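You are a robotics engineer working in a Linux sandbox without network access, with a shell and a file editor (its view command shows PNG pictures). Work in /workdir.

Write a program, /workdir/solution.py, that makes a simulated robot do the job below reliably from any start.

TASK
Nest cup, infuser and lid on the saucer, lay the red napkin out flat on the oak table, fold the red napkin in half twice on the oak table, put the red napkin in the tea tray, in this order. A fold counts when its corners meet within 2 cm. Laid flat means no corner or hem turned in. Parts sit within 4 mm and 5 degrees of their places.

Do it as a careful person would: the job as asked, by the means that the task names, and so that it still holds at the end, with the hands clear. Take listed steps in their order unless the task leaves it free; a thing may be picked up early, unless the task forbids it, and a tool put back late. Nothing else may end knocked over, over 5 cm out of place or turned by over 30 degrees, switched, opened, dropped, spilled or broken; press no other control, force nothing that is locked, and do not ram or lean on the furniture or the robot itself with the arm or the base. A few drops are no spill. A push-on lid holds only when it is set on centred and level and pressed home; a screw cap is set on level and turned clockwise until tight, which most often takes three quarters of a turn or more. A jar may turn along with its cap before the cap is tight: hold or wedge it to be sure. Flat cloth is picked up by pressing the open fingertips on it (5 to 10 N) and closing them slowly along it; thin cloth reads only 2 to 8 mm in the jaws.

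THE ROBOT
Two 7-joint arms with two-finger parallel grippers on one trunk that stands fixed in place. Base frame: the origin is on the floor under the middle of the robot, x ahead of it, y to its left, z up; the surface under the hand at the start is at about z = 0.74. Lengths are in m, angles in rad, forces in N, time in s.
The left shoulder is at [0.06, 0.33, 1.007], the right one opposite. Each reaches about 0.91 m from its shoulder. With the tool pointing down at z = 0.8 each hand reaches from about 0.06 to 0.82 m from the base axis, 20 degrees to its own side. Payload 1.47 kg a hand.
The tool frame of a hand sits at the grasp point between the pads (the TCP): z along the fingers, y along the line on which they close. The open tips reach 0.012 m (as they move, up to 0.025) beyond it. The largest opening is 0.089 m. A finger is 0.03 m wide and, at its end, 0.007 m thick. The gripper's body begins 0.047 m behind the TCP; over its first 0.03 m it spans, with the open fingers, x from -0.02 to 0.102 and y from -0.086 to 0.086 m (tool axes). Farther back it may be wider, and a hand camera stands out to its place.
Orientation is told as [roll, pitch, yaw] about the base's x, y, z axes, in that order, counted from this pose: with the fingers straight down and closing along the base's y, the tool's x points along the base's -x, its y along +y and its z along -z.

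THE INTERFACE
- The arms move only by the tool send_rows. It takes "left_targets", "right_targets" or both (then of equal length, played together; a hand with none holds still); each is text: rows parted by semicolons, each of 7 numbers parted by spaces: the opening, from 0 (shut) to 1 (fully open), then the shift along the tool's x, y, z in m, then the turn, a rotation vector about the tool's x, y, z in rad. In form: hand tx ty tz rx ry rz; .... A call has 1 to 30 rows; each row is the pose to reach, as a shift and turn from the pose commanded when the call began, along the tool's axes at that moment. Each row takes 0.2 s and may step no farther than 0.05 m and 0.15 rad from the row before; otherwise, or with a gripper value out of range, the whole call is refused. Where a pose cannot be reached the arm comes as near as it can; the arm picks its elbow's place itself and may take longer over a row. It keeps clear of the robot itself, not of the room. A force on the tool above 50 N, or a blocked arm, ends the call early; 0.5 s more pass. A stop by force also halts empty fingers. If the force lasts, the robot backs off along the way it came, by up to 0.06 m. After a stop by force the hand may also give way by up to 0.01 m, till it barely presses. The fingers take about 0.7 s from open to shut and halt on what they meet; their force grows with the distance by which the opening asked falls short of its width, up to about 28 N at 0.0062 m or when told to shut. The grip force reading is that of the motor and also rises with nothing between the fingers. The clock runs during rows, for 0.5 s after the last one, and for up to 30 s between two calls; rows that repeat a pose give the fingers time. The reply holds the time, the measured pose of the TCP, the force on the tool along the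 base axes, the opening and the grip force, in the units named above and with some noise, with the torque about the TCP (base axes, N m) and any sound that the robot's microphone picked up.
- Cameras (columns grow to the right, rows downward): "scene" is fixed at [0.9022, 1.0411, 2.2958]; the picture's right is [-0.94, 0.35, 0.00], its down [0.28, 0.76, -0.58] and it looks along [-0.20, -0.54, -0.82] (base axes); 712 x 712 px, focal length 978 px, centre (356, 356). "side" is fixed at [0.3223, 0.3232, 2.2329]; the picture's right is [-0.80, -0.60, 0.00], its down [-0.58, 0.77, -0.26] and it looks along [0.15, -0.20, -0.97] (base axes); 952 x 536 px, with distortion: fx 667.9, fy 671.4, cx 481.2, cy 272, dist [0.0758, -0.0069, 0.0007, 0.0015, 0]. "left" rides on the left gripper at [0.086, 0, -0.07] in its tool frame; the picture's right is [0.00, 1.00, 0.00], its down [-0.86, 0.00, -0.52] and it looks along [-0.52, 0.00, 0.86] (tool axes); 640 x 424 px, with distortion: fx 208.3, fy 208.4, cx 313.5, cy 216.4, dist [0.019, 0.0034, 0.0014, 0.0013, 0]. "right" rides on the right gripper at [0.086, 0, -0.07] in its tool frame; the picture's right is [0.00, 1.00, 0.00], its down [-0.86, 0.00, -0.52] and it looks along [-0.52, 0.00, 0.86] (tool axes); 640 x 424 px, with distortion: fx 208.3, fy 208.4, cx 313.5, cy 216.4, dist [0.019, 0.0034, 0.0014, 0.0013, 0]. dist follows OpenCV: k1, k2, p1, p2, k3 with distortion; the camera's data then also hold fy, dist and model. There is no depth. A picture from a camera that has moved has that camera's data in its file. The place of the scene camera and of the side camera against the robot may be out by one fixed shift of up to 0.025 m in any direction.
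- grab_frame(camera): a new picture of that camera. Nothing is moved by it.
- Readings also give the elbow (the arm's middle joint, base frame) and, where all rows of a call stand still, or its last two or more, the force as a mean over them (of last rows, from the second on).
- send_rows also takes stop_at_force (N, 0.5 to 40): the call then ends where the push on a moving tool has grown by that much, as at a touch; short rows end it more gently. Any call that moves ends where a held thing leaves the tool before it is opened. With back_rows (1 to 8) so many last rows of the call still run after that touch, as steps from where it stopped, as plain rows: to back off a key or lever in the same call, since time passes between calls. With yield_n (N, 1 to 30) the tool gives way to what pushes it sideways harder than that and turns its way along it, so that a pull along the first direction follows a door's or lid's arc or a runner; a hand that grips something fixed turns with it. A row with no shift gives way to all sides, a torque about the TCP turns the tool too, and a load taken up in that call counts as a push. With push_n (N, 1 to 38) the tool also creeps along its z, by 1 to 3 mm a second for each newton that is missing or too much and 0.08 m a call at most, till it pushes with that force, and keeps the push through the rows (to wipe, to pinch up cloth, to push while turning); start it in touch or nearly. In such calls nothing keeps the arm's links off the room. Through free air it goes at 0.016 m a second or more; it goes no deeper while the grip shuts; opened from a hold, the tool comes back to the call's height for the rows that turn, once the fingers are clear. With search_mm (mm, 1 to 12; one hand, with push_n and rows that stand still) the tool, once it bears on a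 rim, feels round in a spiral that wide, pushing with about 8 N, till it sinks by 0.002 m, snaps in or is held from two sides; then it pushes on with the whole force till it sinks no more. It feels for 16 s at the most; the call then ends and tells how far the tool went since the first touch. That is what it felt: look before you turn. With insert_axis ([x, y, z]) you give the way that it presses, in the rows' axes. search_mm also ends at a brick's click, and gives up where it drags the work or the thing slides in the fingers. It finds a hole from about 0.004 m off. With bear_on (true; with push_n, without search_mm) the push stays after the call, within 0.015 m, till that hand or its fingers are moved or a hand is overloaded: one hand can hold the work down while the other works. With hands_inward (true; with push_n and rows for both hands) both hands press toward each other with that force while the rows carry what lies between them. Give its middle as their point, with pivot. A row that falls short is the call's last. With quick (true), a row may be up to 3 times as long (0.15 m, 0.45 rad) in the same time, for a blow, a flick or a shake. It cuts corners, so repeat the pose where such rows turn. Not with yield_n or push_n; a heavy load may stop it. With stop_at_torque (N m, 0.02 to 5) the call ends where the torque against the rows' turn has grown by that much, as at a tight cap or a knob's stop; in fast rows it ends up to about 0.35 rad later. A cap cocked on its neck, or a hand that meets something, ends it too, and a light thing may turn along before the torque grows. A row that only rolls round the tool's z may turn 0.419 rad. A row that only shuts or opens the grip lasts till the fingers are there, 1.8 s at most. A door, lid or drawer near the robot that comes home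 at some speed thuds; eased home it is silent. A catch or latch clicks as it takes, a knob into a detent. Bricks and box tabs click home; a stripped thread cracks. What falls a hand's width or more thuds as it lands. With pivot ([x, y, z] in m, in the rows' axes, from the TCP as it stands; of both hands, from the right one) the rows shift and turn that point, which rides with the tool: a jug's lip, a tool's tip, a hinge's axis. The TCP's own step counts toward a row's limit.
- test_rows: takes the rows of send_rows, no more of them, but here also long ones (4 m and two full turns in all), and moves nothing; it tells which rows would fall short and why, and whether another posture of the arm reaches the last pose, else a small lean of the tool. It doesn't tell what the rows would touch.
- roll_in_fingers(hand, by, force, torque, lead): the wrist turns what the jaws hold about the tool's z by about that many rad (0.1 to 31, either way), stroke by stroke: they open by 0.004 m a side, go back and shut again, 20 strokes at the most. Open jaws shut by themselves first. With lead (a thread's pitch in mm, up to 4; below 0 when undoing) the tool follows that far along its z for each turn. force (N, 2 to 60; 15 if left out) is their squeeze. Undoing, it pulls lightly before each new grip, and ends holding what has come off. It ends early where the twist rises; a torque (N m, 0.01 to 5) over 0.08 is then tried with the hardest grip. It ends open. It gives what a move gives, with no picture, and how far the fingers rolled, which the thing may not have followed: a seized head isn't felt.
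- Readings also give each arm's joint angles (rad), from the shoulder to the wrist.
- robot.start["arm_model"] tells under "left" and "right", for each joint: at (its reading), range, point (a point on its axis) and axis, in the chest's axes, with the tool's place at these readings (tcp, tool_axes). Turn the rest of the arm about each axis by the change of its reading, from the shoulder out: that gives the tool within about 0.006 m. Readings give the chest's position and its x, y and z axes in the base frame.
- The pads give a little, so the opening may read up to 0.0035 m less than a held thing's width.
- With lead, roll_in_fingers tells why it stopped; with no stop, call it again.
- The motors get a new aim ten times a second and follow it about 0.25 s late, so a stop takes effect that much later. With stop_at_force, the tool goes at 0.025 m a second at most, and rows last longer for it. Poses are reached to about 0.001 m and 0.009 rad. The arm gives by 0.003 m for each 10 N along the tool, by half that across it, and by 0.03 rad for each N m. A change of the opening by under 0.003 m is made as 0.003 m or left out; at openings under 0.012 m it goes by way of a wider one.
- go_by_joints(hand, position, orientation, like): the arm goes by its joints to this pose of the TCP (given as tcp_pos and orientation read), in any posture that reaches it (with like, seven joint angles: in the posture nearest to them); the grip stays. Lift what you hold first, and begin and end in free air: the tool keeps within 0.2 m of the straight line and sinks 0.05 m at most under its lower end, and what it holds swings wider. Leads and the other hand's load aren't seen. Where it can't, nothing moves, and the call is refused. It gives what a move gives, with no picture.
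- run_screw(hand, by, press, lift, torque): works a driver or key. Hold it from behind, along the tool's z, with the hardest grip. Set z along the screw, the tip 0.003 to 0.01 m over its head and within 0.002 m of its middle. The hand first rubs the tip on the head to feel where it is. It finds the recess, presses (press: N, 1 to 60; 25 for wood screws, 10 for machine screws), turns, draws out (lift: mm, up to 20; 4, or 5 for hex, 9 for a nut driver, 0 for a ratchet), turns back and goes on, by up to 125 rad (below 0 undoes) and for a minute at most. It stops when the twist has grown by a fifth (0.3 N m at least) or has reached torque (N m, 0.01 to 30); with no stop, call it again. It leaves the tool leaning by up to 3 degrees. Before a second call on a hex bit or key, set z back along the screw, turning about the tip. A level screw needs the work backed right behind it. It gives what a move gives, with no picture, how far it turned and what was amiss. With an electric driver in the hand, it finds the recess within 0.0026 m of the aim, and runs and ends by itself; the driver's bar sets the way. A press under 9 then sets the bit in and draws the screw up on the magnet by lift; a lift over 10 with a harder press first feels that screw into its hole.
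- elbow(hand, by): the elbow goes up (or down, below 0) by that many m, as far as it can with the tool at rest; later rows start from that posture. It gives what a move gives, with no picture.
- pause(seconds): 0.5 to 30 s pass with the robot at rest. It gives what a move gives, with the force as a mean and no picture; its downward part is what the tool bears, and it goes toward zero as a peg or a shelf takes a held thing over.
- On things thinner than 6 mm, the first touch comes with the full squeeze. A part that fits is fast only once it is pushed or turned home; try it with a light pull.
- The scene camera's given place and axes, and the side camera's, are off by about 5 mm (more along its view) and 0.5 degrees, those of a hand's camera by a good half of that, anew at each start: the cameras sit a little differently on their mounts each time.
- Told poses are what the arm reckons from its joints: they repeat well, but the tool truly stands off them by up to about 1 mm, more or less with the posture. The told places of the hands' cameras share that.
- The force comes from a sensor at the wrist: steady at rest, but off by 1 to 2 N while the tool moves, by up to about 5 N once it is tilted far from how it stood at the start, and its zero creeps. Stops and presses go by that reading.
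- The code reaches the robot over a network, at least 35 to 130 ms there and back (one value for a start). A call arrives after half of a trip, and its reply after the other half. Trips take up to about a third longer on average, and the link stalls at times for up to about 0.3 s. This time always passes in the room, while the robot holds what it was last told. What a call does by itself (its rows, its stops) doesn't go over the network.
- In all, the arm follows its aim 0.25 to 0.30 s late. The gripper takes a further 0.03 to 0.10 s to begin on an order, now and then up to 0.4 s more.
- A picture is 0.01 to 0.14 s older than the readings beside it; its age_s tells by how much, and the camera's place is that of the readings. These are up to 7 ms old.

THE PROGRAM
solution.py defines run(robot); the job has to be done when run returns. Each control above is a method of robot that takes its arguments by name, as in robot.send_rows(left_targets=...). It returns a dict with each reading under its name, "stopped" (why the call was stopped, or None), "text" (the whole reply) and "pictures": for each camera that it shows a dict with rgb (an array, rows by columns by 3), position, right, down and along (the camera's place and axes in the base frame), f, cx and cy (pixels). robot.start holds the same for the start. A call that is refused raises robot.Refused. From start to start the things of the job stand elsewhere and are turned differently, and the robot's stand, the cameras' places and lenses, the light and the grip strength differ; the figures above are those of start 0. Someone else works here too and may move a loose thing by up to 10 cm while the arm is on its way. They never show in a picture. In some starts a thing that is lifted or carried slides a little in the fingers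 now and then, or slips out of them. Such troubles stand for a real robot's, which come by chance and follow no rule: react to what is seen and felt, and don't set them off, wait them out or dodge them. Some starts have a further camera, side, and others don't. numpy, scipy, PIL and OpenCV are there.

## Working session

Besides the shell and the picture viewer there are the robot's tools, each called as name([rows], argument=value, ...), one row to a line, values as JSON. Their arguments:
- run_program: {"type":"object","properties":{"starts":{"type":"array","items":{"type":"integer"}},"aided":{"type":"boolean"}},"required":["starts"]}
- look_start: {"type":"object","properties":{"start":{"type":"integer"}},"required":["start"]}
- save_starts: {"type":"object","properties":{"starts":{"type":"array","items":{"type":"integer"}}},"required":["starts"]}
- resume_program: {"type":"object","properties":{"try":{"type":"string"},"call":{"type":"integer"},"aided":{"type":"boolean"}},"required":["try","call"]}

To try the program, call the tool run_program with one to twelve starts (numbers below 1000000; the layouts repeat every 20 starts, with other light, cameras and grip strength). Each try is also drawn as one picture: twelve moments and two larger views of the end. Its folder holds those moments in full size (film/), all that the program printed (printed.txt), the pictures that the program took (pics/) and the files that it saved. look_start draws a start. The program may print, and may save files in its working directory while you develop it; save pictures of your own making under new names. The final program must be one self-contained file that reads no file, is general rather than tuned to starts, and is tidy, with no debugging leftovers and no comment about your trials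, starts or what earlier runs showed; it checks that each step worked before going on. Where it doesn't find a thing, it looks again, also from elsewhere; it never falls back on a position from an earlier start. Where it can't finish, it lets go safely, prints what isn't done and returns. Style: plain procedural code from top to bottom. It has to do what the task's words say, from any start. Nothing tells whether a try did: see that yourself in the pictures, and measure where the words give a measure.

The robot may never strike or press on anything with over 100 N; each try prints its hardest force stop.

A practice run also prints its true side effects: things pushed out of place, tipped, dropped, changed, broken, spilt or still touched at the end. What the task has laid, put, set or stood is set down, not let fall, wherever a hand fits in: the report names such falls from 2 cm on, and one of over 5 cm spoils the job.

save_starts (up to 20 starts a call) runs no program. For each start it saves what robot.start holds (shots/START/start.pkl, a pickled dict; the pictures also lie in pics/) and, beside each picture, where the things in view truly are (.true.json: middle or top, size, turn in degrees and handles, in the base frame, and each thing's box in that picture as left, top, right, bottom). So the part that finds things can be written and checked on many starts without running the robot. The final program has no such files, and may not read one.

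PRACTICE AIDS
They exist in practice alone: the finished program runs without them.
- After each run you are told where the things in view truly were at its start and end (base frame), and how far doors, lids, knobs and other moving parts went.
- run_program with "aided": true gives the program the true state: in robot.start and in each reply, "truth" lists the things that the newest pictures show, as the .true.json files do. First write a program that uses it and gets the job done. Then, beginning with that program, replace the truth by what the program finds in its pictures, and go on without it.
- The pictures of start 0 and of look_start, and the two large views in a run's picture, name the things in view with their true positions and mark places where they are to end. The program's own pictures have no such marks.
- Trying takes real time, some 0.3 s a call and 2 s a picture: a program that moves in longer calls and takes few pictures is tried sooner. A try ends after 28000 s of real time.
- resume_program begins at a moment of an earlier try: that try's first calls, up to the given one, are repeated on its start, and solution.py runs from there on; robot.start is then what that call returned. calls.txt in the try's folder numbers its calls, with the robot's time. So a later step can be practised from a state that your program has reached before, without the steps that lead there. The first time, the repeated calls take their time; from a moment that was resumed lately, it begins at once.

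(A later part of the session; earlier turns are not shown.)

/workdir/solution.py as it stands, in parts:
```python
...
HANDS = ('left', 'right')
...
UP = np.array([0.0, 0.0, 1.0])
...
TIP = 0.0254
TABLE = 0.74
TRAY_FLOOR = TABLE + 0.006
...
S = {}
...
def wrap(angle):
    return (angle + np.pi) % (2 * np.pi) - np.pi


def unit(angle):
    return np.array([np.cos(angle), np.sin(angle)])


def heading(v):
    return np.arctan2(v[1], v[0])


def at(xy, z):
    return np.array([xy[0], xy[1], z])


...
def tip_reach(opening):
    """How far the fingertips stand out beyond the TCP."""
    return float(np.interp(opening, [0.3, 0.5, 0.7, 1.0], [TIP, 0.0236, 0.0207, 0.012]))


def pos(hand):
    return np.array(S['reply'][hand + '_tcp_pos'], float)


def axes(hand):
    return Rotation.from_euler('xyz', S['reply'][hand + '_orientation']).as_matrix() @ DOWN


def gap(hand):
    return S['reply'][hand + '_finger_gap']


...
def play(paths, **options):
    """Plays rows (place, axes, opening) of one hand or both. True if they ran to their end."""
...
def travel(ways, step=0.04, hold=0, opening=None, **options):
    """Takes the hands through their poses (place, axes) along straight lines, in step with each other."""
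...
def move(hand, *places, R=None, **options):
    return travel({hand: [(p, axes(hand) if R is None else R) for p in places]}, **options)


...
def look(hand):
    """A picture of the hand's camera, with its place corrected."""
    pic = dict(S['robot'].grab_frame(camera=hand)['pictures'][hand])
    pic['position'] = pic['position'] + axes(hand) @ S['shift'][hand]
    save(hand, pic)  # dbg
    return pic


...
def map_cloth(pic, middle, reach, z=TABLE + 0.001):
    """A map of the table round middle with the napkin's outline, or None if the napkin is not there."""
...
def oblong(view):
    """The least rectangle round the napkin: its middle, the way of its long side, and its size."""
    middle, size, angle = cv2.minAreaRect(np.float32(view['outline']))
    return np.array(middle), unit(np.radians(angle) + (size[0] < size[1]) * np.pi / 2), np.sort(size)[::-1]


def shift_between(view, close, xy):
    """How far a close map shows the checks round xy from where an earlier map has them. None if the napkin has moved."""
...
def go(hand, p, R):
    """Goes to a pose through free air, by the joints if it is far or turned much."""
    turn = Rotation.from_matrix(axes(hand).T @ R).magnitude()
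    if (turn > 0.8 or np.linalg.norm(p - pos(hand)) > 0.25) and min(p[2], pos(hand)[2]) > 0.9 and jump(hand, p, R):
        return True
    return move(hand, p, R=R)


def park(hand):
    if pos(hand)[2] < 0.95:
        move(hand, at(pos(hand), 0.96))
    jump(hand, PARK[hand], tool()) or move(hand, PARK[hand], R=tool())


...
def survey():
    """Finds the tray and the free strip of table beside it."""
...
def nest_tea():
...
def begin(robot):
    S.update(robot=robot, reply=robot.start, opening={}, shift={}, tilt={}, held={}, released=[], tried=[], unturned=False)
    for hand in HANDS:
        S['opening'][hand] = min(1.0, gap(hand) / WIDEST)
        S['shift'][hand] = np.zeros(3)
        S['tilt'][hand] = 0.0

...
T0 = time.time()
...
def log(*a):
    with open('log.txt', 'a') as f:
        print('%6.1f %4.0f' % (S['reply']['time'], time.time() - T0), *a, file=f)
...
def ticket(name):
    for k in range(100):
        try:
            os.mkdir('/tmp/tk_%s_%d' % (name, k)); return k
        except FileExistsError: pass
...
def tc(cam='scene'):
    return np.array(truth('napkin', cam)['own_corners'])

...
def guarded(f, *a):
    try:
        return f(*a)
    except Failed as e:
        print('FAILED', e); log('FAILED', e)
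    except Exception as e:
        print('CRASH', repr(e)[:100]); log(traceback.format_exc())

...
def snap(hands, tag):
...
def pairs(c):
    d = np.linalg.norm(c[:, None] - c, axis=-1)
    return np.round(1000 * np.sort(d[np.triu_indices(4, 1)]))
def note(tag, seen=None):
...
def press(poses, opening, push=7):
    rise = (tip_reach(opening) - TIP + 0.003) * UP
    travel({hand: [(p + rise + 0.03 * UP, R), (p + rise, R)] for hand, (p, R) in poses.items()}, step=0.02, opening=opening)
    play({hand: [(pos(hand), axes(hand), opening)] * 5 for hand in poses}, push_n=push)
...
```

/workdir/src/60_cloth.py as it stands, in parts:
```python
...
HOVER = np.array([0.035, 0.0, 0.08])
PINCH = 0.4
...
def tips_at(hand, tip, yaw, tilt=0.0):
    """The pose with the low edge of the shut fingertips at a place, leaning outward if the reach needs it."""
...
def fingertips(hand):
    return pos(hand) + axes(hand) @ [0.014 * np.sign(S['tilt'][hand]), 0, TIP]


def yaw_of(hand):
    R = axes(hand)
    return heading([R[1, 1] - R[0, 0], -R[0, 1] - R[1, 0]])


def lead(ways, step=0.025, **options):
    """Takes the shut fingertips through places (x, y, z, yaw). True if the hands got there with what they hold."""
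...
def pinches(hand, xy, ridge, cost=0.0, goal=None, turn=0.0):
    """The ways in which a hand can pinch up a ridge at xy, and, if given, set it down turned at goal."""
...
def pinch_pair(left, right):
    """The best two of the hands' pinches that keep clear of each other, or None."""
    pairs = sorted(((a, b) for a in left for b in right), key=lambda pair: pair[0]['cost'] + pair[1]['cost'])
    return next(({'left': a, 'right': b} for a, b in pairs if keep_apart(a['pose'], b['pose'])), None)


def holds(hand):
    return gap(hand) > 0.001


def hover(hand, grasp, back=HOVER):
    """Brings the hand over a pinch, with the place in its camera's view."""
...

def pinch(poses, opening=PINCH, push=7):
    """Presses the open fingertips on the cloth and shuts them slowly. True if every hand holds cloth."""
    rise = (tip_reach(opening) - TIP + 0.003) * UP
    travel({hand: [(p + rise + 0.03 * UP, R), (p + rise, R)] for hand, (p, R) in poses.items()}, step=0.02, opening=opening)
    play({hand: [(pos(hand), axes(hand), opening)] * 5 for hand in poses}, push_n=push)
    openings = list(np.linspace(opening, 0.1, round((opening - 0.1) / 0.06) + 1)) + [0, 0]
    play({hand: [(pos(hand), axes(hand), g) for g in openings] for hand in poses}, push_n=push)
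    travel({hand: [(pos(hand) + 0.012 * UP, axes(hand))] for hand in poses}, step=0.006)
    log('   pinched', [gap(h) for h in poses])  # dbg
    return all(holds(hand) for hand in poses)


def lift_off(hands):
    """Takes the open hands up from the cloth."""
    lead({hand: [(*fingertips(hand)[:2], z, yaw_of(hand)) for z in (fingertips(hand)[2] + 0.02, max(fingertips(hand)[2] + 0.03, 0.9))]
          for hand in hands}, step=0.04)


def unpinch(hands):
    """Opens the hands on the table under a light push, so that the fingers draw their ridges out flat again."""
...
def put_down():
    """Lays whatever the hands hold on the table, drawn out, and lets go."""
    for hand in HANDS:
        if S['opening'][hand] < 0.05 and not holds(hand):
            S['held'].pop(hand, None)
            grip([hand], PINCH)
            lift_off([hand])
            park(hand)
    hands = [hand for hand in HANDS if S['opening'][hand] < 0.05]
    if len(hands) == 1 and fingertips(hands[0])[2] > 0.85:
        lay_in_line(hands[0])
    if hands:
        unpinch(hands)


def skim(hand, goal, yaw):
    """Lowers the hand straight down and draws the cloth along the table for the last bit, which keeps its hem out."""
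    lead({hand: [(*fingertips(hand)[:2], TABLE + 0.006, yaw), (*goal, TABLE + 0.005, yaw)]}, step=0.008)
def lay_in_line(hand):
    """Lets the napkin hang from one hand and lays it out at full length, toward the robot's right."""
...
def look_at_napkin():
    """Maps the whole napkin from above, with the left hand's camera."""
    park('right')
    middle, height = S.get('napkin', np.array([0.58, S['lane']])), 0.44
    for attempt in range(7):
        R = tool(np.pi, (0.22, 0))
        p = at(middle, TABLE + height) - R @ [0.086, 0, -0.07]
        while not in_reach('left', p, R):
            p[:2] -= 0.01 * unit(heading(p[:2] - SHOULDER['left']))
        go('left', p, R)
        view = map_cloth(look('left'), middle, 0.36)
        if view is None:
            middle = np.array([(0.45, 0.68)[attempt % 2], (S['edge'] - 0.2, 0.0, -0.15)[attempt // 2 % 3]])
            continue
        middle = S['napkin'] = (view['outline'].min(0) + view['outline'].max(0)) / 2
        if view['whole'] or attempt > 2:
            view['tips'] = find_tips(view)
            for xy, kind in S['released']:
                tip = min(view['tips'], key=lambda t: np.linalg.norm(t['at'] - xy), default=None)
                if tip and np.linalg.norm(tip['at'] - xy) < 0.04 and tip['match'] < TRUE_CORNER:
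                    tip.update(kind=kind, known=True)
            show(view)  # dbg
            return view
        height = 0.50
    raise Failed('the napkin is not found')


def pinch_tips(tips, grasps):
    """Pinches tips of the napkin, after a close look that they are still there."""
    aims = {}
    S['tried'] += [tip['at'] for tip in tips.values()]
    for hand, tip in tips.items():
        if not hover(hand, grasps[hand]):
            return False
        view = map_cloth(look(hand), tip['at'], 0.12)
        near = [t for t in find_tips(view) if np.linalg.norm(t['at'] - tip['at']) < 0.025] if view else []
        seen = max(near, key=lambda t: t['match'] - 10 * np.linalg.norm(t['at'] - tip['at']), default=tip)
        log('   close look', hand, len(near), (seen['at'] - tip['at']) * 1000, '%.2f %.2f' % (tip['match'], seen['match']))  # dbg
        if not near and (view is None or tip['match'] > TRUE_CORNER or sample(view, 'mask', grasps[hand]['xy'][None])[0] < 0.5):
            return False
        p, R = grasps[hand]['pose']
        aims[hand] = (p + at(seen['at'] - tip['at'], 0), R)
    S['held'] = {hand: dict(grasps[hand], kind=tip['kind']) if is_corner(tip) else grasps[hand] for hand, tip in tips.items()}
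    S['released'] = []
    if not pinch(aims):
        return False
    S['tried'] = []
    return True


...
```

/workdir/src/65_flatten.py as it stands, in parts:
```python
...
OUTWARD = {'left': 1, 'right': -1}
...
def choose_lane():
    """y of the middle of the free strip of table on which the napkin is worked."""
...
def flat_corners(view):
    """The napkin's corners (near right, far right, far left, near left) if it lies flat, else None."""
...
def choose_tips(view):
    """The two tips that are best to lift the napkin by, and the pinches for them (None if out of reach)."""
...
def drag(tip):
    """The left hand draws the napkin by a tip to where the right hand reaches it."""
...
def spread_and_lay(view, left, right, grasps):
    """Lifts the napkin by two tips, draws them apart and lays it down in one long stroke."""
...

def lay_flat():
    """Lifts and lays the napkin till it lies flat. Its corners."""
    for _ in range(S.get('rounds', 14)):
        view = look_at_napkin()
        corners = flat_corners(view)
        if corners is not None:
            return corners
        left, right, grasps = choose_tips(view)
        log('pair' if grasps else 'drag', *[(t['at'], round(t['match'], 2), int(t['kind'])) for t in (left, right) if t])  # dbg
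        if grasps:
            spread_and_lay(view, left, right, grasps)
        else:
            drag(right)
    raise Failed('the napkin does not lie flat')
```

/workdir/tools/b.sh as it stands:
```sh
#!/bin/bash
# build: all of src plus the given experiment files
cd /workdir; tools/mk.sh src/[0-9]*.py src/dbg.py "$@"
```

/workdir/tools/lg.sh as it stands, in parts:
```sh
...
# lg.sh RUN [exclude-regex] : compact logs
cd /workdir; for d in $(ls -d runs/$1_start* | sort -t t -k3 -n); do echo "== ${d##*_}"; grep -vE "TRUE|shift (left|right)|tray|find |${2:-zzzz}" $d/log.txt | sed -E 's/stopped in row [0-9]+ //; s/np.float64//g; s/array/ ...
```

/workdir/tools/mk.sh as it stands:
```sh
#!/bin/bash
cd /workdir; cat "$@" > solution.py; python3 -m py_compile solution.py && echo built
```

```bash
cd /workdir && cp src/70_fold.py exp/simul70_fold.py && python3 - <<'EOF'
import re
p='src/60_cloth.py'; s=open(p).read()
old=s[s.index("def pinch(poses"):s.index("def lift_off")]
new='''def press(poses, opening):
    """Presses the open fingertips on the cloth."""
    rise = (tip_reach(opening) - TIP + 0.003) * UP
    travel({hand: [(p + rise + 0.03 * UP, R), (p + rise, R)] for hand, (p, R) in poses.items()}, step=0.02, opening=opening)
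    play({hand: [(pos(hand), axes(hand), opening)] * 5 for hand in poses}, push_n=7)


def gather(hands, opening):
    """Draws the pressed fingertips slowly together along the cloth, to an opening."""
    n = round((max(S['opening'][hand] for hand in hands) - opening) / 0.06) + 1
    openings = {hand: [*np.linspace(S['opening'][hand], opening, n), *[0, 0] * (opening <= 0.1)] for hand in hands}
    play({hand: [(pos(hand), axes(hand), g) for g in openings[hand]] for hand in hands}, push_n=7)


def pinch(hands):
    """Shuts the pressed fingertips. True if every hand holds cloth."""
    gather(hands, 0.1)
    travel({hand: [(pos(hand) + 0.012 * UP, axes(hand))] for hand in hands}, step=0.006)
    log('   pinched', [gap(h) for h in hands])  # dbg
    return all(holds(hand) for hand in hands)


'''
s=s.replace(old,new)
s=s.replace('''    if not pinch(aims):
        return False
''','''    press(aims, PINCH)
    if not pinch(list(aims)):
        return False
''')
s=s.replace('''        lay_in_line(hands[0])
    if hands:
        unpinch(hands)
''','''        lay_in_line(hands[0])
    elif hands and min(fingertips(hand)[2] for hand in hands) > 0.79:
        ahead = at([max(0.0, 0.5 - min(fingertips(hand)[0] for hand in hands)), 0], 0)
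        lead({hand: [(*(fingertips(hand) + ahead), yaw_of(hand))] for hand in hands})
    if hands:
        unpinch(hands)
''')
s=s.replace('''    park('right')
    middle, height = S.get''','''    if pos('left')[2] < 0.95:
        move('left', at(pos('left'), 1.0))
    park('right')
    middle, height = S.get''')
open(p,'w').write(s)
EOF
cat > src/70_fold.py <<'EOF'


# ---------------------------------------------------------------- folding the napkin and putting it away

WIDE_PINCH = 0.88
# The right hand's x and y, the turn (degrees) and the height on the way that lays the doubled napkin lengthwise.
CURVE = [(0.19, 0, 0, 0.93), (0.19, 0, 0, 0.85), (0.27, 0, 5, 0.83), (0.33, 0.02, 25, 0.81), (0.35, 0.035, 50, 0.79),
         (0.352, 0.035, 75, 0.776), (0.352, 0.03, 75, 0.746), (0.36, 0, 75, 0.745)]
# The way ahead and the height of a stroke that lets the hems of four hanging layers graze the ground and trail behind.
GRAZE = [(-0.23, 0.18), (-0.23, 0.145), (-0.17, 0.13), (-0.11, 0.112), (-0.065, 0.08), (-0.025, 0.036), (-0.025, 0.007), (0.0, 0.006)]
SLANT = 0.26


def aim_pinches(view, grasps, opening):
    """The poses for pinches of the mapped napkin, after a close look that it is still there. None if it is not."""
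    aims = {}
    for hand, grasp in grasps.items():
        shift = shift_between(view, map_cloth(look(hand), grasp['xy'], 0.2), grasp['xy']) if hover(hand, grasp, HOVER * UP) else None
        if shift is None:
            return None
        aims[hand] = (grasp['pose'][0] + at(shift, 0), grasp['pose'][1])
    S['held'] = {hand: dict(grasp, opening=opening) for hand, grasp in grasps.items()}
    S['released'] = []
    return aims


def first_fold(view, corners):
    """Lifts the flat napkin by the middles of two hems, so that its halves hang together, and lays it down double."""
    ends = {'left': corners[[2, 3]].mean(0), 'right': corners[[0, 1]].mean(0)}
    across = unit(heading(ends['left'] - ends['right']))
    grasps = pinch_pair(*([way for way in pinches(hand, ends[hand] - OUTWARD[hand] * 0.015 * across, across) if np.sin(way['yaw']) < 0]
                          for hand in HANDS))
    side = min(max(S['tray side'] + 0.07, 0.07), S['edge'] - 0.335)
    places = lambda steps: {hand: [(*(np.array([x, side + y]) + span * unit(np.radians(90 - turn))), z, np.radians(-90 - turn))
                                   for x, y, turn, z in steps] for hand, span in zip(HANDS, (0.302, 0))}
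    aims = grasps and aim_pinches(view, grasps, PINCH)
    if aims:
        press(aims, PINCH)
    if aims and pinch(HANDS):
        for hand in HANDS:
            S['held'][hand]['flap'] = 1
        if (lead({hand: [(*fingertips(hand)[:2], 0.92, grasp['yaw'])] for hand, grasp in grasps.items()})
                and lead(places(CURVE[:1]), hold=2) and lead(places(CURVE[1:-2]))):
            lead(places(CURVE[-2:]), step=0.008)
        S['napkin'] = np.array([0.48, side + 0.09])
    put_down()


def is_strip(view):
    """Whether the napkin lies as its first fold should leave it: half as wide as long, with nothing standing out."""
    _, along, size = oblong(view)
    log('   strip?', size, 'fill %.3f' % (view['area'] / size.prod()), 'turn %.0f' % np.degrees(heading(along * np.sign(along[0]))), pairs(tc()), [round(t['match'], 2) for t in view['tips']])  # dbg
    return (0.325 < size[0] < 0.352 and 0.16 < size[1] < 0.182 and view['area'] > 0.92 * size.prod()
            and abs(along[0]) > 0.75)


def midline(view):
    """The middles of the strip's long edges, half way between its ends."""
    middle, along, _ = oblong(view)
    along = along * np.sign(along[0])
    across = along[::-1] * [-1, 1]
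    a, s = np.array([along, across]) @ (view['outline'] - middle).T
    ends = lambda side: np.mean([np.median(a[(end * a > 0.13) & (abs(s - side * 0.05) < 0.022)]) for end in (-1, 1)])
    edge = lambda side: np.median(s[(abs(a) < 0.03) & (side * s > 0)])
    return {hand: middle + ends(side) * along + edge(side) * across for hand, side in OUTWARD.items()}


def second_fold(view):
    """Lifts both layers of the strip by the middles of its crease and its hems, and lays the halves down together."""
    edges = midline(view)
    across = unit(heading(edges['left'] - edges['right']))
    along = across[::-1] * [1, -1]
    S['frame'] = (edges['left'] + edges['right']) / 2, along, across; note('start'); log('   width %.4f' % np.linalg.norm(edges['left'] - edges['right']))  # dbg
    spots = {'left': edges['left'] - S.get('hem', 0.010) * across, 'right': edges['right'] + 0.018 * across}
    grasps = pinch_pair(*([way for way in pinches(hand, spots[hand], across) if OUTWARD[hand] * unit(way['yaw']) @ across < 0 < way['tilt']]
                          for hand in HANDS))
    aims = grasps and aim_pinches(view, grasps, 0.6)
    if not aims:
        return
    press({'right': aims['right']}, WIDE_PINCH)
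    gather(['right'], 0.6)
    press({'left': aims['left']}, 0.78)
    if pinch(HANDS):
        note('pinch'); snap(['left'], 'pinch')  # dbg
        span = np.linalg.norm((fingertips('left') - fingertips('right'))[:2]) + 0.001
        end = np.array([0.50, max(S['tray side'] + 0.07, 0.05)])
        places = lambda steps: {hand: [(*(end + [ahead, 0] + d * unit(SLANT + np.pi / 2)), TABLE + z, SLANT - OUTWARD[hand] * np.pi / 2)
                                       for ahead, z in steps] for hand, d in zip(HANDS, (span, 0))}
        rise = lambda z: lead({hand: [(*fingertips(hand)[:2], TABLE + z, grasp['yaw'])] for hand, grasp in grasps.items()}, step=0.015)
        if rise(0.09) and hangs_even(along, across) and rise(0.18):
            for hand in HANDS:
                S['held'][hand]['flap'] = S.get('flap2', 1.3) * np.sign(axes(hand)[:2, 1] @ along)
            S['tilt'] = {hand: 0.05 for hand in HANDS}
            if lead(places(GRAZE[:2]), hold=2):
                S['frame'] = end, unit(SLANT), unit(SLANT + np.pi / 2); note('hang'); snap(HANDS, 'hang')  # dbg
                if lead(places(GRAZE[2:-2]), step=0.02):
                    lead(places(GRAZE[-2:]), step=0.008)
                    note('down')  # dbg
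            S['napkin'] = end + [-0.07, 0.06]
    put_down()
    note('end')  # dbg


def hangs_even(along, across):
    """Whether the ends of the half lifted strip, which still lie on the table, have come equally near to the hands."""
    note('up')  # dbg
    reaches = []
    for hand in HANDS:
        spot = fingertips(hand)[:2]
        view = map_cloth(look(hand), spot, 0.2)
        if view is None:
            return False
        a, s = np.array([along, OUTWARD[hand] * across]) @ (view['outline'] - spot).T
        reaches.append([np.percentile(end * a[(end * a > 0.03) & (s > -0.04)], 90) for end in (-1, 1)])
    log('RES even', np.round(1000 * np.array(reaches)).tolist(), gap('left'), gap('right'))  # dbg
    return gap('left') < 0.006 and gap('right') < 0.008


def is_packet(view):
    """Whether the napkin lies as a square of a quarter of its size, with nothing standing out."""
    _, along, size = oblong(view)
    log('RES packet?', size, 'fill %.3f' % (view['area'] / size.prod()), pairs(tc()), [round(t['match'], 2) for t in view['tips']])  # dbg
    return 0.16 < size[1] and size[0] < 0.183 and view['area'] > 0.92 * size.prod()


def carry_to_tray(view):
    """Lifts the folded napkin by all four layers at its last fold and lays it in the free part of the tray."""
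    middle, along, size = oblong(view)
    outward = max((unit(heading(along) + k * np.pi / 2) for k in range(4)), key=lambda way: way @ unit(SLANT))
    spot = middle + (size[0 if abs(outward @ along) > 0.7 else 1] / 2 - S.get('inset', 0.042)) * outward
    free = -S['tray way'] * np.sign((S['stack'] - S['tray']) @ S['tray way'])
    ways = []
    for hand in HANDS:
        for way in (unit(heading(free) + k * np.pi / 2) for k in range(4)):
            for d in (0.08, 0.05, 0.11):
                end, turn = S['tray'] + d * free + 0.03 * way, wrap(heading(way) - heading(outward))
                ways += [dict(grasp, hand=hand, way=way, end=end, turn=turn)
                         for grasp in pinches(hand, spot, outward[::-1] * [-1, 1], 0.05 * abs(turn) + 0.3 * max(0, way @ free), end, turn)]
    grasp = min(ways, key=lambda way: way['cost'])
    hand, way, end, yaw = grasp['hand'], grasp['way'], grasp['end'], grasp['yaw'] + grasp['turn']
    log('   carry', hand, way, end, 'free', free, round(grasp['cost'], 2), grasp['yaw'], grasp['tilt'], grasp['turn'])  # dbg
    park('left' if hand == 'right' else 'right')
    grasp['flap'] = np.sign(outward @ grasp['pose'][1][:2, 1])
    places = lambda steps: {hand: [(*(end + 0.8 * ahead * way), TRAY_FLOOR + z, yaw) for ahead, z in steps]}
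    S['frame'] = middle, outward, outward[::-1] * [-1, 1]; note('carry')  # dbg
    aims = aim_pinches(view, {hand: grasp}, WIDE_PINCH)
    if aims:
        press(aims, WIDE_PINCH)
    if aims and pinch([hand]):
        snap([hand], 'pinch'); note('pinch')  # dbg
        if lead({hand: [(*spot, TABLE + 0.2, grasp['yaw'])]}) and lead(places(GRAZE[:2]), hold=2):
            S['frame'] = end, way, way[::-1] * [-1, 1]; note('hang'); snap([hand], 'hang')  # dbg
            if lead(places(GRAZE[2:-2]), step=0.02):
                lead(places(GRAZE[-2:]), step=0.008)
                note('down')  # dbg
        S['napkin'] = end - 0.03 * way
    put_down()
    note('end')  # dbg
EOF
python3 - <<'EOF'
p='/workdir/src/65_flatten.py'; s=open(p).read()
old=s[s.index("def lay_flat():"):]
new='''def spread_further(view):
    """One step toward a flat napkin: by two tips if both hands reach them, else by one."""
    left, right, grasps = choose_tips(view)
    log('pair' if grasps else 'drag', *[(t['at'], round(t['match'], 2), int(t['kind'])) for t in (left, right) if t])  # dbg
    if grasps:
        spread_and_lay(view, left, right, grasps)
    else:
        drag(right)
'''
open(p,'w').write(s.replace(old,new))
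EOF
cat > exp/w1.py <<'EOF'
def job(robot):
    begin(robot); S['snap'] = True
    S['hem'] = (0.012, 0.007)[ticket('w1a') % 2]; log('hem', S['hem'])
    survey()
    nest_tea()
    choose_lane()
    log('lane', S['lane'], S['tray side'], S['edge'], S['stack'], S['tray'], np.degrees(heading(S['tray way'])), S['shift'])
    folds = 0
    for _ in range(30):
        if time.time() - T0 > 1500: return print('timeout')
        view = look_at_napkin()
        corners = flat_corners(view)
        if folds == 2 and is_packet(view):
            carry_to_tray(view)
            park('right'); park('left')
            go('right', *tips_at('right', at(S['napkin'], 1.0), np.pi)); look('right'); park('right')
            return print('done', pairs(tc()))
        elif folds and is_strip(view):
            second_fold(view); folds = 2
        elif corners is not None:
            first_fold(view, corners); folds = 1
        else:
            S['snap'] = False; spread_further(view); folds = 0; S['snap'] = True
def run(robot):
    guarded(job, robot)
EOF
tools/b.sh exp/w1.py; python3 -m pyflakes solution.py | head
```

```text
built
python3.13: No module named pyflakes
```

run_program(starts=[2,10,5,0,4,6], aided=true)

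```text
start 2: the program ran to its end; ended at 416 s after 224 calls; force stops 0; side effects: napkin is still touched; picture: runs/156_start2/film.png
truly, at the start (base frame, m): green cup middle [0.485, -0.415, 0.783], turned -157.0 degrees; steel infuser middle [0.441, -0.314, 0.777], turned -157.0 degrees; green lid middle [0.555, -0.325, 0.761], turned -157.0 degrees; red napkin middle [0.663, 0.242, 0.758], its own corners [[0.692, 0.284, 0.741], [0.76, 0.246, 0.742], [0.719, 0.116, 0.741], [0.548, 0.272, 0.745]], 32% lying open; oak table top [0.624, -0.235, 0.74], turned 90.0 degrees; tea tray top [0.481, -0.357, 0.746], turned 23.0 degrees; tea tray middle [0.481, -0.357, 0.751], turned 23.0 degrees; saucer middle [0.336, -0.42, 0.752], turned -157.0 degrees
truly, at the end (base frame, m): green cup middle [0.336, -0.42, 0.787], turned -152.0 degrees; steel infuser middle [0.336, -0.419, 0.804], turned -157.0 degrees; green lid middle [0.335, -0.42, 0.844], turned -152.0 degrees; red napkin middle [0.484, 0.143, 0.789], its own corners [[0.388, 0.161, 0.741], [0.394, 0.168, 0.742], [0.525, 0.245, 0.742], [0.524, 0.252, 0.741]], 24% lying open; oak table top [0.624, -0.235, 0.74], turned 90.0 degrees; tea tray top [0.481, -0.357, 0.746], turned 23.0 degrees
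CRASH IndexError('index -1 is out of bounds for axis 0 with size 0')

start 10: the program ran to its end; ended at 698 s after 383 calls; force stops 0; side effects: none; picture: runs/156_start10/film.png
truly, at the start (base frame, m): green cup middle [0.55, -0.225, 0.783], turned 9.0 degrees; steel infuser middle [0.567, -0.333, 0.777], turned 9.0 degrees; green lid middle [0.46, -0.295, 0.761], turned 9.0 degrees; red napkin middle [0.658, 0.286, 0.76], its own corners [[0.709, 0.285, 0.741], [0.733, 0.219, 0.741], [0.632, 0.209, 0.741], [0.619, 0.426, 0.741]], 28% lying open; oak table top [0.674, -0.185, 0.74], turned 90.0 degrees; tea tray top [0.539, -0.282, 0.746], turned -171.0 degrees; tea tray middle [0.539, -0.282, 0.751], turned -171.0 degrees; saucer middle [0.695, -0.257, 0.752], turned 9.0 degrees
truly, at the end (base frame, m): green cup middle [0.694, -0.257, 0.787], turned 9.0 degrees; steel infuser middle [0.694, -0.257, 0.804], turned 5.0 degrees; green lid middle [0.693, -0.257, 0.844], turned 11.0 degrees; red napkin middle [0.494, 0.177, 0.742], its own corners [[0.308, 0.206, 0.741], [0.625, 0.299, 0.743], [0.629, 0.297, 0.741], [0.314, 0.189, 0.741]], 51% lying open; oak table top [0.674, -0.185, 0.74], turned 90.0 degrees; tea tray top [0.539, -0.282, 0.746], turned -171.0 degrees; tea tray middle [0.539, -0.282, 0.751], turned -171.0 degrees; saucer middle [0.695, -0.257, 0.752], turned 9.0 degrees
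timeout

start 5: the program ran to its end; ended at 390 s after 243 calls; force stops 0; side effects: napkin is still touched; picture: runs/156_start5/film.png
truly, at the start (base frame, m): green cup middle [0.491, -0.447, 0.783], turned -112.0 degrees; steel infuser middle [0.388, -0.406, 0.777], turned -112.0 degrees; green lid middle [0.476, -0.334, 0.761], turned -112.0 degrees; red napkin middle [0.604, 0.284, 0.757], its own corners [[0.628, 0.335, 0.741], [0.709, 0.296, 0.741], [0.653, 0.18, 0.741], [0.504, 0.36, 0.741]], 31% lying open; oak table top [0.624, -0.185, 0.74], turned 90.0 degrees; tea tray top [0.447, -0.408, 0.746], turned 68.0 degrees; tea tray middle [0.447, -0.408, 0.751], turned 68.0 degrees; saucer middle [0.389, -0.555, 0.752], turned -112.0 degrees
truly, at the end (base frame, m): green cup middle [0.389, -0.556, 0.787], turned -114.0 degrees; steel infuser middle [0.388, -0.556, 0.804], turned -111.0 degrees; green lid middle [0.387, -0.557, 0.844], turned -112.0 degrees; red napkin middle [0.488, 0.161, 0.783], its own corners [[0.541, 0.265, 0.748], [0.549, 0.262, 0.741], [0.38, 0.199, 0.742], [0.384, 0.206, 0.742]], 27% lying open; oak table top [0.624, -0.185, 0.74], turned 90.0 degrees; tea tray top [0.447, -0.408, 0.746], turned 68.0 degrees
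CRASH IndexError('index -1 is out of bounds for axis 0 with size 0')

start 0: the program ran to its end; ended at 146 s after 130 calls; force stops 0; side effects: none; picture: runs/156_start0/film.png
truly, at the start (base frame, m): green cup middle [0.584, -0.339, 0.783], turned -108.0 degrees; steel infuser middle [0.48, -0.305, 0.777], turned -108.0 degrees; green lid middle [0.563, -0.227, 0.761], turned -108.0 degrees; red napkin middle [0.708, 0.429, 0.758], its own corners [[0.748, 0.464, 0.741], [0.803, 0.397, 0.744], [0.682, 0.284, 0.741], [0.596, 0.501, 0.741]], 32% lying open; oak table top [0.674, -0.085, 0.74], turned 90.0 degrees; tea tray top [0.538, -0.303, 0.746], turned 72.0 degrees; tea tray middle [0.538, -0.303, 0.751], turned 72.0 degrees; saucer middle [0.49, -0.453, 0.752], turned -108.0 degrees
truly, at the end (base frame, m): green cup middle [0.486, -0.43, 0.787], turned -110.0 degrees; steel infuser middle [0.494, -0.225, 0.777], turned -111.0 degrees; green lid middle [0.563, -0.227, 0.761], turned -108.0 degrees; red napkin middle [0.708, 0.429, 0.758], its own corners [[0.748, 0.464, 0.741], [0.803, 0.397, 0.744], [0.682, 0.284, 0.741], [0.596, 0.501, 0.741]], 32% lying open; oak table top [0.674, -0.085, 0.74], turned 90.0 degrees; tea tray top [0.538, -0.303, 0.746], turned 72.0 degrees; saucer middle [0.488, -0.431, 0.752], turned -107.0 degrees; tea tray middle [0.538, -0.303, 0.751], turned 72.0 degrees
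FAILED the infuser does not sit centred on the cup

start 4: the program ran to its end; ended at 364 s after 241 calls; force stops 0; side effects: napkin is still touched; picture: runs/156_start4/film.png
truly, at the start (base frame, m): green cup middle [0.538, -0.135, 0.783], turned 17.0 degrees; steel infuser middle [0.571, -0.24, 0.777], turned 17.0 degrees; green lid middle [0.459, -0.218, 0.761], turned 17.0 degrees; red napkin middle [0.672, 0.414, 0.755], its own corners [[0.716, 0.432, 0.742], [0.757, 0.375, 0.741], [0.666, 0.261, 0.741], [0.569, 0.518, 0.741]], 36% lying open; oak table top [0.674, -0.085, 0.74], turned 90.0 degrees; tea tray top [0.535, -0.194, 0.746], turned -163.0 degrees; tea tray middle [0.535, -0.194, 0.751], turned -163.0 degrees; saucer middle [0.686, -0.146, 0.752], turned 17.0 degrees
truly, at the end (base frame, m): green cup middle [0.686, -0.145, 0.787], turned 18.0 degrees; steel infuser middle [0.684, -0.145, 0.804], turned 17.0 degrees; green lid middle [0.684, -0.144, 0.844], turned 17.0 degrees; red napkin middle [0.483, 0.156, 0.785], its own corners [[0.521, 0.259, 0.741], [0.528, 0.257, 0.741], [0.375, 0.188, 0.741], [0.387, 0.202, 0.741]], 25% lying open; oak table top [0.674, -0.085, 0.74], turned 90.0 degrees; tea tray top [0.535, -0.194, 0.746], turned -163.0 degrees; tea tray middle [0.535, -0.194, 0.751], turned -163.0 degrees; saucer middle [0.686, -0.146, 0.752], turned 18.0 degrees
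CRASH IndexError('index -1 is out of bounds for axis 0 with size 0')

start 6: the program ran to its end; ended at 280 s after 169 calls; force stops 0; side effects: napkin is still touched; picture: runs/156_start6/film.png
truly, at the start (base frame, m): green cup middle [0.469, -0.238, 0.783], turned -180.0 degrees; steel infuser middle [0.469, -0.128, 0.777], turned -180.0 degrees; green lid middle [0.569, -0.182, 0.761], turned -180.0 degrees; red napkin middle [0.615, 0.418, 0.755], its own corners [[0.656, 0.47, 0.741], [0.716, 0.398, 0.743], [0.647, 0.308, 0.741], [0.493, 0.501, 0.741]], 33% lying open; oak table top [0.624, -0.035, 0.74], turned 90.0 degrees; tea tray top [0.489, -0.183, 0.746], turned 0.0 degrees
truly, at the end (base frame, m): green cup middle [0.33, -0.185, 0.787], turned -179.0 degrees; steel infuser middle [0.328, -0.185, 0.804], turned -180.0 degrees; green lid middle [0.327, -0.185, 0.844], turned -179.0 degrees; red napkin middle [0.487, 0.157, 0.785], its own corners [[0.54, 0.254, 0.741], [0.385, 0.205, 0.741], [0.382, 0.206, 0.742], [0.53, 0.253, 0.742]], 25% lying open; oak table top [0.624, -0.035, 0.74], turned 90.0 degrees; tea tray top [0.489, -0.183, 0.746], turned 0.0 degrees; tea tray middle [0.489, -0.183, 0.751], turned 0.0 degrees; saucer middle [0.331, -0.184, 0.752], turned -179.0 degrees
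CRASH IndexError('index -1 is out of bounds for axis 0 with size 0')
```

```bash
cd /workdir; for s in 2 4 5 6 10; do echo == $s; grep -E "RES|strip\?|hem|width|pair |drag|stop|Error|line" runs/156_start$s/log.txt | sed -E 's/np.float64//g; s/array//g; s/ +/ /g; s/[()]//g' | cut -c1-150; done
```

```text
== 2
 0.0 0 hem 0.012
 42.1 49 stop: stopped in row 6 right hand: the force on the tool changed by as much as was asked; the commanded pose now lies on the row's line, as f
 69.5 86 stop: stopped in row 16 right hand: the force on the tool changed by as much as was asked; the commanded pose now lies on the row's line, as 
 95.5 118 stop: stopped in row 6 right hand: the force on the tool changed by as much as was asked; the commanded pose now lies on the row's line, as 
 105.8 130 pair [0.5436, 0.2698], 0.96, 3 [0.714 , 0.1164], 0.94, 0
 160.1 257 pair [ 0.6425, -0.0352], 0.98, 1 [ 0.3148, -0.0807], 0.92, 0
 196.9 348 stop: stopped in row 10 right hand: the held thing left the tool; the commanded pose is now the measured one {'left': [0.5738, 0.2555, 0.77
 215.9 389 pair [ 0.57 , -0.0624], 0.84, 1 [ 0.2822, -0.0554], 0.97, 3
 245.5 470 stop: stopped in row 5 left hand: the force on the tool changed by as much as was asked; the commanded pose now lies on the row's line, as 
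 270.0 530 pair [ 0.6334, -0.036 ], 0.94, 3 [ 0.3002, -0.038 ], 0.96, 2
 381.7 820 strip? [0.3404 0.1668] fill 0.964 turn 19 [ 2. 7. 337. 338. 338. 339.] [0.86, 0.72, 0.96, 0.73]
 381.7 821 RES start a [-167 -166 171 172] s [78 77 80 73] z [1 3 1 1] max 339 tip [-60 21] 0.0429 0.0429
 381.7 821 width 0.1633
 413.6 914 RES pinch a [-135 -134 139 137] s [62 57 73 68] z [1 2 1 2] max 274 tip [ 2 67] 0.0063 0.0033
 415.7 928 RES up a [-82 -74 76 75] s [44 48 85 78] z [1 2 1 2] max 164 tip [ 1 67] 0.0063 0.0033
 File "solution.py", line 1264, in guarded
 File "solution.py", line 1310, in job
 File "solution.py", line 1137, in second_fold
 File "solution.py", line 1161, in hangs_even
 ...<5 lines>...
 ...<2 lines>...
IndexError: index -1 is out of bounds for axis 0 with size 0
== 4
 0.0 0 hem 0.007
 39.9 49 stop: stopped in row 6 right hand: the force on the tool changed by as much as was asked; the commanded pose now lies on the row's line, as f
 62.1 77 stop: stopped in row 6 right hand: the force on the tool changed by as much as was asked; the commanded pose now lies on the row's line, as f
 83.1 103 stop: stopped in row 6 right hand: the force on the tool changed by as much as was asked; the commanded pose now lies on the row's line, as 
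 109.1 133 stop: stopped in row 17 right hand: the force on the tool changed by as much as was asked; the commanded pose now lies on the row's line, a
 134.1 164 stop: stopped in row 7 right hand: the force on the tool changed by as much as was asked; the commanded pose now lies on the row's line, as
 146.4 177 drag [0.5659, 0.5191], 0.83, 3 [0.6649, 0.2652], 0.95, 0
 172.7 224 drag [0.5698, 0.5187], 0.85, 3 [0.6588, 0.2527], 0.93, 0
 196.4 275 pair [0.567 , 0.5192], 0.84, 3 [0.6531, 0.2482], 0.94, 0
 244.1 393 pair [0.6467, 0.1169], 0.96, 1 [0.3238, 0.0669], 0.85, 0
 335.1 637 strip? [0.3422 0.1737] fill 0.953 turn 22 [ 1. 6. 333. 333. 339. 339.] [0.75, 0.86, 0.83, 0.95]
 335.1 638 RES start a [-171 -164 169 169] s [78 80 80 81] z [1 2 1 2] max 339 tip [-62 29] 0.0432 0.0432
 335.1 638 width 0.1658
 361.4 728 RES pinch a [-149 -134 135 131] s [65 75 78 83] z [1 1 1 1] max 284 tip [ 0 75] 0.0032 0.0027
 363.4 740 RES up a [-90 -74 78 72] s [70 78 77 81] z [1 1 1 1] max 168 tip [ 1 74] 0.0032 0.0027
 File "solution.py", line 1264, in guarded
 File "solution.py", line 1310, in job
 File "solution.py", line 1137, in second_fold
 File "solution.py", line 1161, in hangs_even
 ...<5 lines>...
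 ...<2 lines>...
IndexError: index -1 is out of bounds for axis 0 with size 0
== 5
 0.0 0 hem 0.012
 38.6 51 stop: stopped in row 6 right hand: the force on the tool changed by as much as was asked; the commanded pose now lies on the row's line, as f
 59.6 78 stop: stopped in row 6 right hand: the force on the tool changed by as much as was asked; the commanded pose now lies on the row's line, as f
 86.9 112 stop: stopped in row 17 right hand: the force on the tool changed by as much as was asked; the commanded pose now lies on the row's line, as
 111.6 143 stop: stopped in row 6 right hand: the force on the tool changed by as much as was asked; the commanded pose now lies on the row's line, as
 122.9 156 pair [0.5031, 0.3594], 0.96, 3 [0.6512, 0.1813], 0.57, 0
 155.4 237 stop: stopped in row 25 right hand: the force on the tool changed by as much as was asked; the commanded pose now lies on the row's line, a
 181.1 302 pair [0.5812, 0.2443], 0.47, 2 [ 0.598, -0.045], 0.97, 1
 206.4 365 stop: stopped in row 4 right hand: the force on the tool changed by as much as was asked; the commanded pose now lies on the row's line, as
 231.1 428 pair [ 0.6406, -0.0166], 0.92, 1 [ 0.3114, -0.0581], 0.94, 0
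 265.7 505 pair [ 0.6445, -0.031 ], 0.96, 1 [ 0.3134, -0.0621], 0.93, 0
 362.3 758 strip? [0.3397 0.1715] fill 0.971 turn 20 [ 5. 5. 334. 334. 338. 338.] [0.95, 0.85, 0.88, 0.87]
 362.3 759 RES start a [-169 -165 169 169] s [79 82 81 81] z [2 2 1 6] max 338 tip [-65 26] 0.0425 0.0432
 362.3 759 width 0.1676
 388.0 832 RES pinch a [-136 -130 144 137] s [75 79 78 83] z [2 2 1 6] max 280 tip [ 0 68] 0.0075 0.0037
 389.9 844 RES up a [-86 -80 95 88] s [75 81 75 81] z [2 2 1 8] max 180 tip [ 0 68] 0.0071 0.0037
 File "solution.py", line 1264, in guarded
 File "solution.py", line 1310, in job
 File "solution.py", line 1137, in second_fold
 File "solution.py", line 1161, in hangs_even
 ...<5 lines>...
 ...<2 lines>...
IndexError: index -1 is out of bounds for axis 0 with size 0
== 6
 0.0 0 hem 0.007
 41.7 52 stop: stopped in row 6 right hand: the force on the tool changed by as much as was asked; the commanded pose now lies on the row's line, as f
 75.8 97 stop: stopped in row 17 right hand: the force on the tool changed by as much as was asked; the commanded pose now lies on the row's line, as 
 104.5 130 stop: stopped in row 6 right hand: the force on the tool changed by as much as was asked; the commanded pose now lies on the row's line, as
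 117.1 145 drag [0.4962, 0.5032], 0.96, 3 [0.648, 0.311], 0.65, 0
 152.2 231 pair [0.3936, 0.379 ], 0.95, 3 [0.3331, 0.0595], 0.85, 0
 252.1 489 strip? [0.3438 0.1687] fill 0.959 turn 20 [ 6. 9. 327. 333. 336. 342.] [0.97, 0.75, 0.76, 0.73]
 252.1 490 RES start a [-173 -164 169 163] s [83 82 77 78] z [1 1 1 2] max 342 tip [-63 27] 0.0425 0.0422
 252.1 490 width 0.1623
 277.8 551 RES pinch a [-137 -135 140 130] s [80 79 72 75] z [2 1 1 2] max 278 tip [-3 73] 0.0033 0.0033
 280.1 564 RES up a [-80 -77 85 75] s [83 81 70 73] z [2 1 1 2] max 165 tip [-2 73] 0.0033 0.0033
 File "solution.py", line 1264, in guarded
 File "solution.py", line 1310, in job
 File "solution.py", line 1137, in second_fold
 File "solution.py", line 1161, in hangs_even
 ...<5 lines>...
 ...<2 lines>...
IndexError: index -1 is out of bounds for axis 0 with size 0
== 10
 0.0 0 hem 0.012
 47.1 57 stop: stopped in row 7 right hand: the force on the tool changed by as much as was asked; the commanded pose now lies on the row's line, as f
 72.5 91 stop: stopped in row 17 right hand: the force on the tool changed by as much as was asked; the commanded pose now lies on the row's line, as 
 103.4 127 stop: stopped in row 7 right hand: the force on the tool changed by as much as was asked; the commanded pose now lies on the row's line, as
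 115.3 141 drag [0.6182, 0.4243], 0.81, 3 [0.7306, 0.2204], 0.39, 1
 148.4 227 pair [0.5774, 0.2189], 0.96, 3 [ 0.4063, -0.0407], 0.83, 2
 198.8 374 pair [0.6435, 0.2813], 0.56, 3 [0.3655, 0.126 ], 0.97, 0
 246.6 495 pair [0.6272, 0.2831], 0.97, 2 [ 0.5999, -0.0282], 0.84, 1
 284.8 566 pair [ 0.614 , -0.0239], 0.78, 1 [ 0.2975, -0.0247], 0.88, 0
 330.4 676 pair [ 0.5886, -0.0226], 0.63, 1 [0.3072, 0.0023], 0.94, 3
 359.6 760 stop: stopped in row 4 left hand: the force on the tool changed by as much as was asked; the commanded pose now lies on the row's line, as 
 384.8 837 pair [0.646 , 0.0162], 0.34, 3 [ 0.3426, -0.0472], 0.96, 2
 421.6 916 pair [0.3082, 0.2765], 0.93, 1 [0.6335, 0.2986], 0.75, 0
 508.7 1086 strip? [0.3381 0.3133] fill 0.960 turn 88 [306. 308. 326. 333. 448. 454.] [0.93, 0.95, 0.94, 0.8]
 508.7 1087 pair [ 0.6153, -0.0377], 0.93, 0 [ 0.3085, -0.0297], 0.95, 3
 536.0 1144 stop: stopped in row 8 right hand: the force on the tool changed by as much as was asked; the commanded pose now lies on the row's line, a
 560.5 1201 pair [ 0.6475, -0.0198], 0.91, 3 [ 0.3223, -0.0515], 0.95, 2
 608.8 1324 pair [0.325 , 0.3219], 0.96, 0 [0.6501, 0.2721], 0.84, 3
```

```bash
cd /workdir && sed -E 's/np.float64//g; s/array//g; s/ +/ /g; s/[()]//g' runs/156_start0/log.txt | cut -c1-170
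```

```text
 0.0 0 hem 0.007
 10.3 9 shift right [-0.0009 0.002 0.004 ]
 19.5 20 shift left [-0.0056 -0.0008 0.0075]
 22.8 22 tray [ 0.54 -0.305] 72.0 0.8095446 edge 0.54
 23.6 24 find saucer [ 0.4914, -0.4509], 0.8419570922851562
 25.0 26 find cup [ 0.5858, -0.3366], 0.8850794434547424
 28.3 30 near cup [ 0.5848 -0.3378] 0.93
 32.0 33 near cup [ 0.5857 -0.338 ] 0.86
 34.4 36 gripped cup 0.0575
 38.7 44 near saucer [ 0.4899 -0.4521] 0.84
 38.7 44 near cup [ 0.4418 -0.4288] 0.82
 38.7 44 held cup [0.9781 0.9783] dz 0 0.82
 43.1 51 stop: stopped in row 6 right hand: the force on the tool changed by as much as was asked; the commanded pose now lies on the row's line, as far along as the tool
 43.1 51 down cup high 0.0006 [0.0, -0.2, 0.1] 0.0575
 47.8 56 near cup [ 0.4884 -0.4511] 0.86
 47.8 57 TRUE cup {'centre': [0.489, -0.452, 0.787], 'tilt': 0, 'foot_top_z': [0.75, 0.825]}
 50.8 60 find infuser [ 0.4802, -0.3038], 0.8964492082595825
 55.0 64 near infuser [ 0.4792 -0.3038] 0.86
 58.6 69 near infuser [ 0.4792 -0.3038] 0.00
 61.6 73 near infuser [ 0.4845 -0.4516] 0.62
 61.6 73 TRUE infuser {'centre': [0.494, -0.225, 0.777], 'tilt': 0, 'foot_top_z': [0.746, 0.809]}
 64.0 76 near infuser [ 0.4967 -0.4565] 0.52
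 65.0 78 near infuser [ 0.4989 -0.4564] 0.48
 68.1 81 near infuser [ 0.4987 -0.4549] 0.52
 71.2 84 gripped infuser 0.0
 74.9 89 near infuser [ 0.4865 -0.4554] 0.63
 74.9 89 TRUE infuser {'centre': [0.494, -0.225, 0.777], 'tilt': 0, 'foot_top_z': [0.746, 0.809]}
 78.9 93 near infuser [ 0.5018 -0.4546] 0.53
 79.9 95 near infuser [ 0.4996 -0.4566] 0.47
 83.2 98 near infuser [ 0.501 -0.4488] 0.53
 86.7 101 gripped infuser 0.0
 91.9 106 near infuser [ 0.4866 -0.4507] 0.62
 91.9 107 TRUE infuser {'centre': [0.494, -0.225, 0.777], 'tilt': 0, 'foot_top_z': [0.746, 0.809]}
 95.9 110 near infuser [ 0.4947 -0.459 ] 0.50
 99.0 113 near infuser [ 0.5003 -0.458 ] 0.48
 102.3 116 gripped infuser 0.0
 107.0 120 near infuser [ 0.4868 -0.4543] 0.63
 107.0 121 TRUE infuser {'centre': [0.494, -0.225, 0.777], 'tilt': 0, 'foot_top_z': [0.746, 0.809]}
 109.4 124 near infuser [ 0.4988 -0.457 ] 0.55
 110.5 125 near infuser [ 0.4997 -0.4573] 0.46
 113.5 128 near infuser [ 0.502 -0.4496] 0.53
 116.0 131 near infuser [ 0.4857 -0.4536] 0.62
 116.0 132 TRUE infuser {'centre': [0.494, -0.225, 0.777], 'tilt': 0, 'foot_top_z': [0.746, 0.809]}
 120.2 135 near infuser [ 0.5002 -0.4566] 0.52
 121.2 137 near infuser [ 0.5008 -0.4568] 0.47
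 124.3 140 near infuser [ 0.4987 -0.455 ] 0.47
 127.8 143 gripped infuser 0.0
 131.5 148 near infuser [ 0.4856 -0.4375] 0.56
 131.5 149 TRUE infuser {'centre': [0.494, -0.225, 0.777], 'tilt': 0, 'foot_top_z': [0.746, 0.809]}
 134.1 151 near infuser [ 0.4997 -0.433 ] 0.52
 135.1 153 near infuser [ 0.5048 -0.4313] 0.42
 138.2 155 near infuser [ 0.4986 -0.4329] 0.49
 141.4 158 gripped infuser 0.0
 145.5 162 near infuser [ 0.4852 -0.4374] 0.50
 145.5 163 TRUE infuser {'centre': [0.494, -0.225, 0.777], 'tilt': 0, 'foot_top_z': [0.746, 0.809]}
 145.5 163 FAILED the infuser does not sit centred on the cup
```

```bash
cd /workdir && cat > tools/shear.py <<'EOF'
import sys, re, glob, numpy as np, ast
np.set_printoptions(precision=1, suppress=True)
for pat in sys.argv[1:]:
  for d in sorted(glob.glob('runs/%s_start*' % pat)):
    prev = None
    try: lines = open(d + '/log.txt').read().split('\n')
    except: continue
    for l in lines:
        m = re.search(r"'own_corners': (\[\[.*?\]\])", l)
        if not m: continue
        c = np.array(ast.literal_eval(m.group(1)))
        D = np.sort(np.linalg.norm(c[:, None] - c, axis=-1)[np.triu_indices(4, 1)])
        if D[0] > 0.3: prev = c
        elif D[1] < 0.04 and D[2] > 0.3 and prev is not None:
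            o = np.argsort(prev[:, 0]); T, B = c[o[:2]], c[o[2:]]
            T, B = T[np.argsort(T[:, 0])], B[np.argsort(B[:, 0])]
            al = (T[1] - T[0] + B[1] - B[0])[:2]; al /= np.linalg.norm(al); ac = al[::-1] * [-1, 1]
            print(d, 'B-T a', (B - T)[:, :2] @ al * 1000, 's', (B - T)[:, :2] @ ac * 1000, 'len T %.0f B %.0f' % (np.linalg.norm(T[1] - T[0]) * 1000, np.linalg.norm(B[1] - B[0]) * 1000), 'zT', (T[:, 2] - .74) * 1000, 'zB', (B[:, 2] - .74) * 1000)
            prev = None
EOF
python3 tools/shear.py 156 '0[5-9]?' '11?'; ls runs/156_start4/ | tr '\n' ' '
```

```text
runs/156_start2 B-T a [-0.9 -0.9] s [0.3 6.7] len T 338 B 338 zT [3. 1.] zB [1. 1.]
runs/156_start4 B-T a [-6.1 -0.4] s [-1.8 -0.9] len T 333 B 339 zT [2. 2.] zB [1. 1.]
runs/156_start5 B-T a [-4.2  0. ] s [-2.7  0. ] len T 334 B 338 zT [2. 6.] zB [2. 1.]
runs/156_start6 B-T a [9.1 6.3] s [-1.2 -0.2] len T 336 B 333 zT [1. 2.] zB [1. 1.]
runs/060_start10 B-T a [-327.2  327.6] s [ 56.6 -53.6] len T 329 B 335 zT [4. 1.] zB [1. 1.]
runs/073_start16 B-T a [1.6 3.7] s [ 6.9 -1.4] len T 335 B 337 zT [10.  1.] zB [1. 1.]
runs/116_start16 B-T a [-0.6  4.8] s [ 5.4 -1.3] len T 333 B 338 zT [10.  1.] zB [1. 1.]
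calls.txt f001_down.png f002_down.png f003_open.png f004_open.png f005_pinch.png film film.png log.txt pics printed.txt shots.txt solution.py v01.jpg v02.jpg v03.jpg v04.jpg v05.jpg v06.jpg 
```

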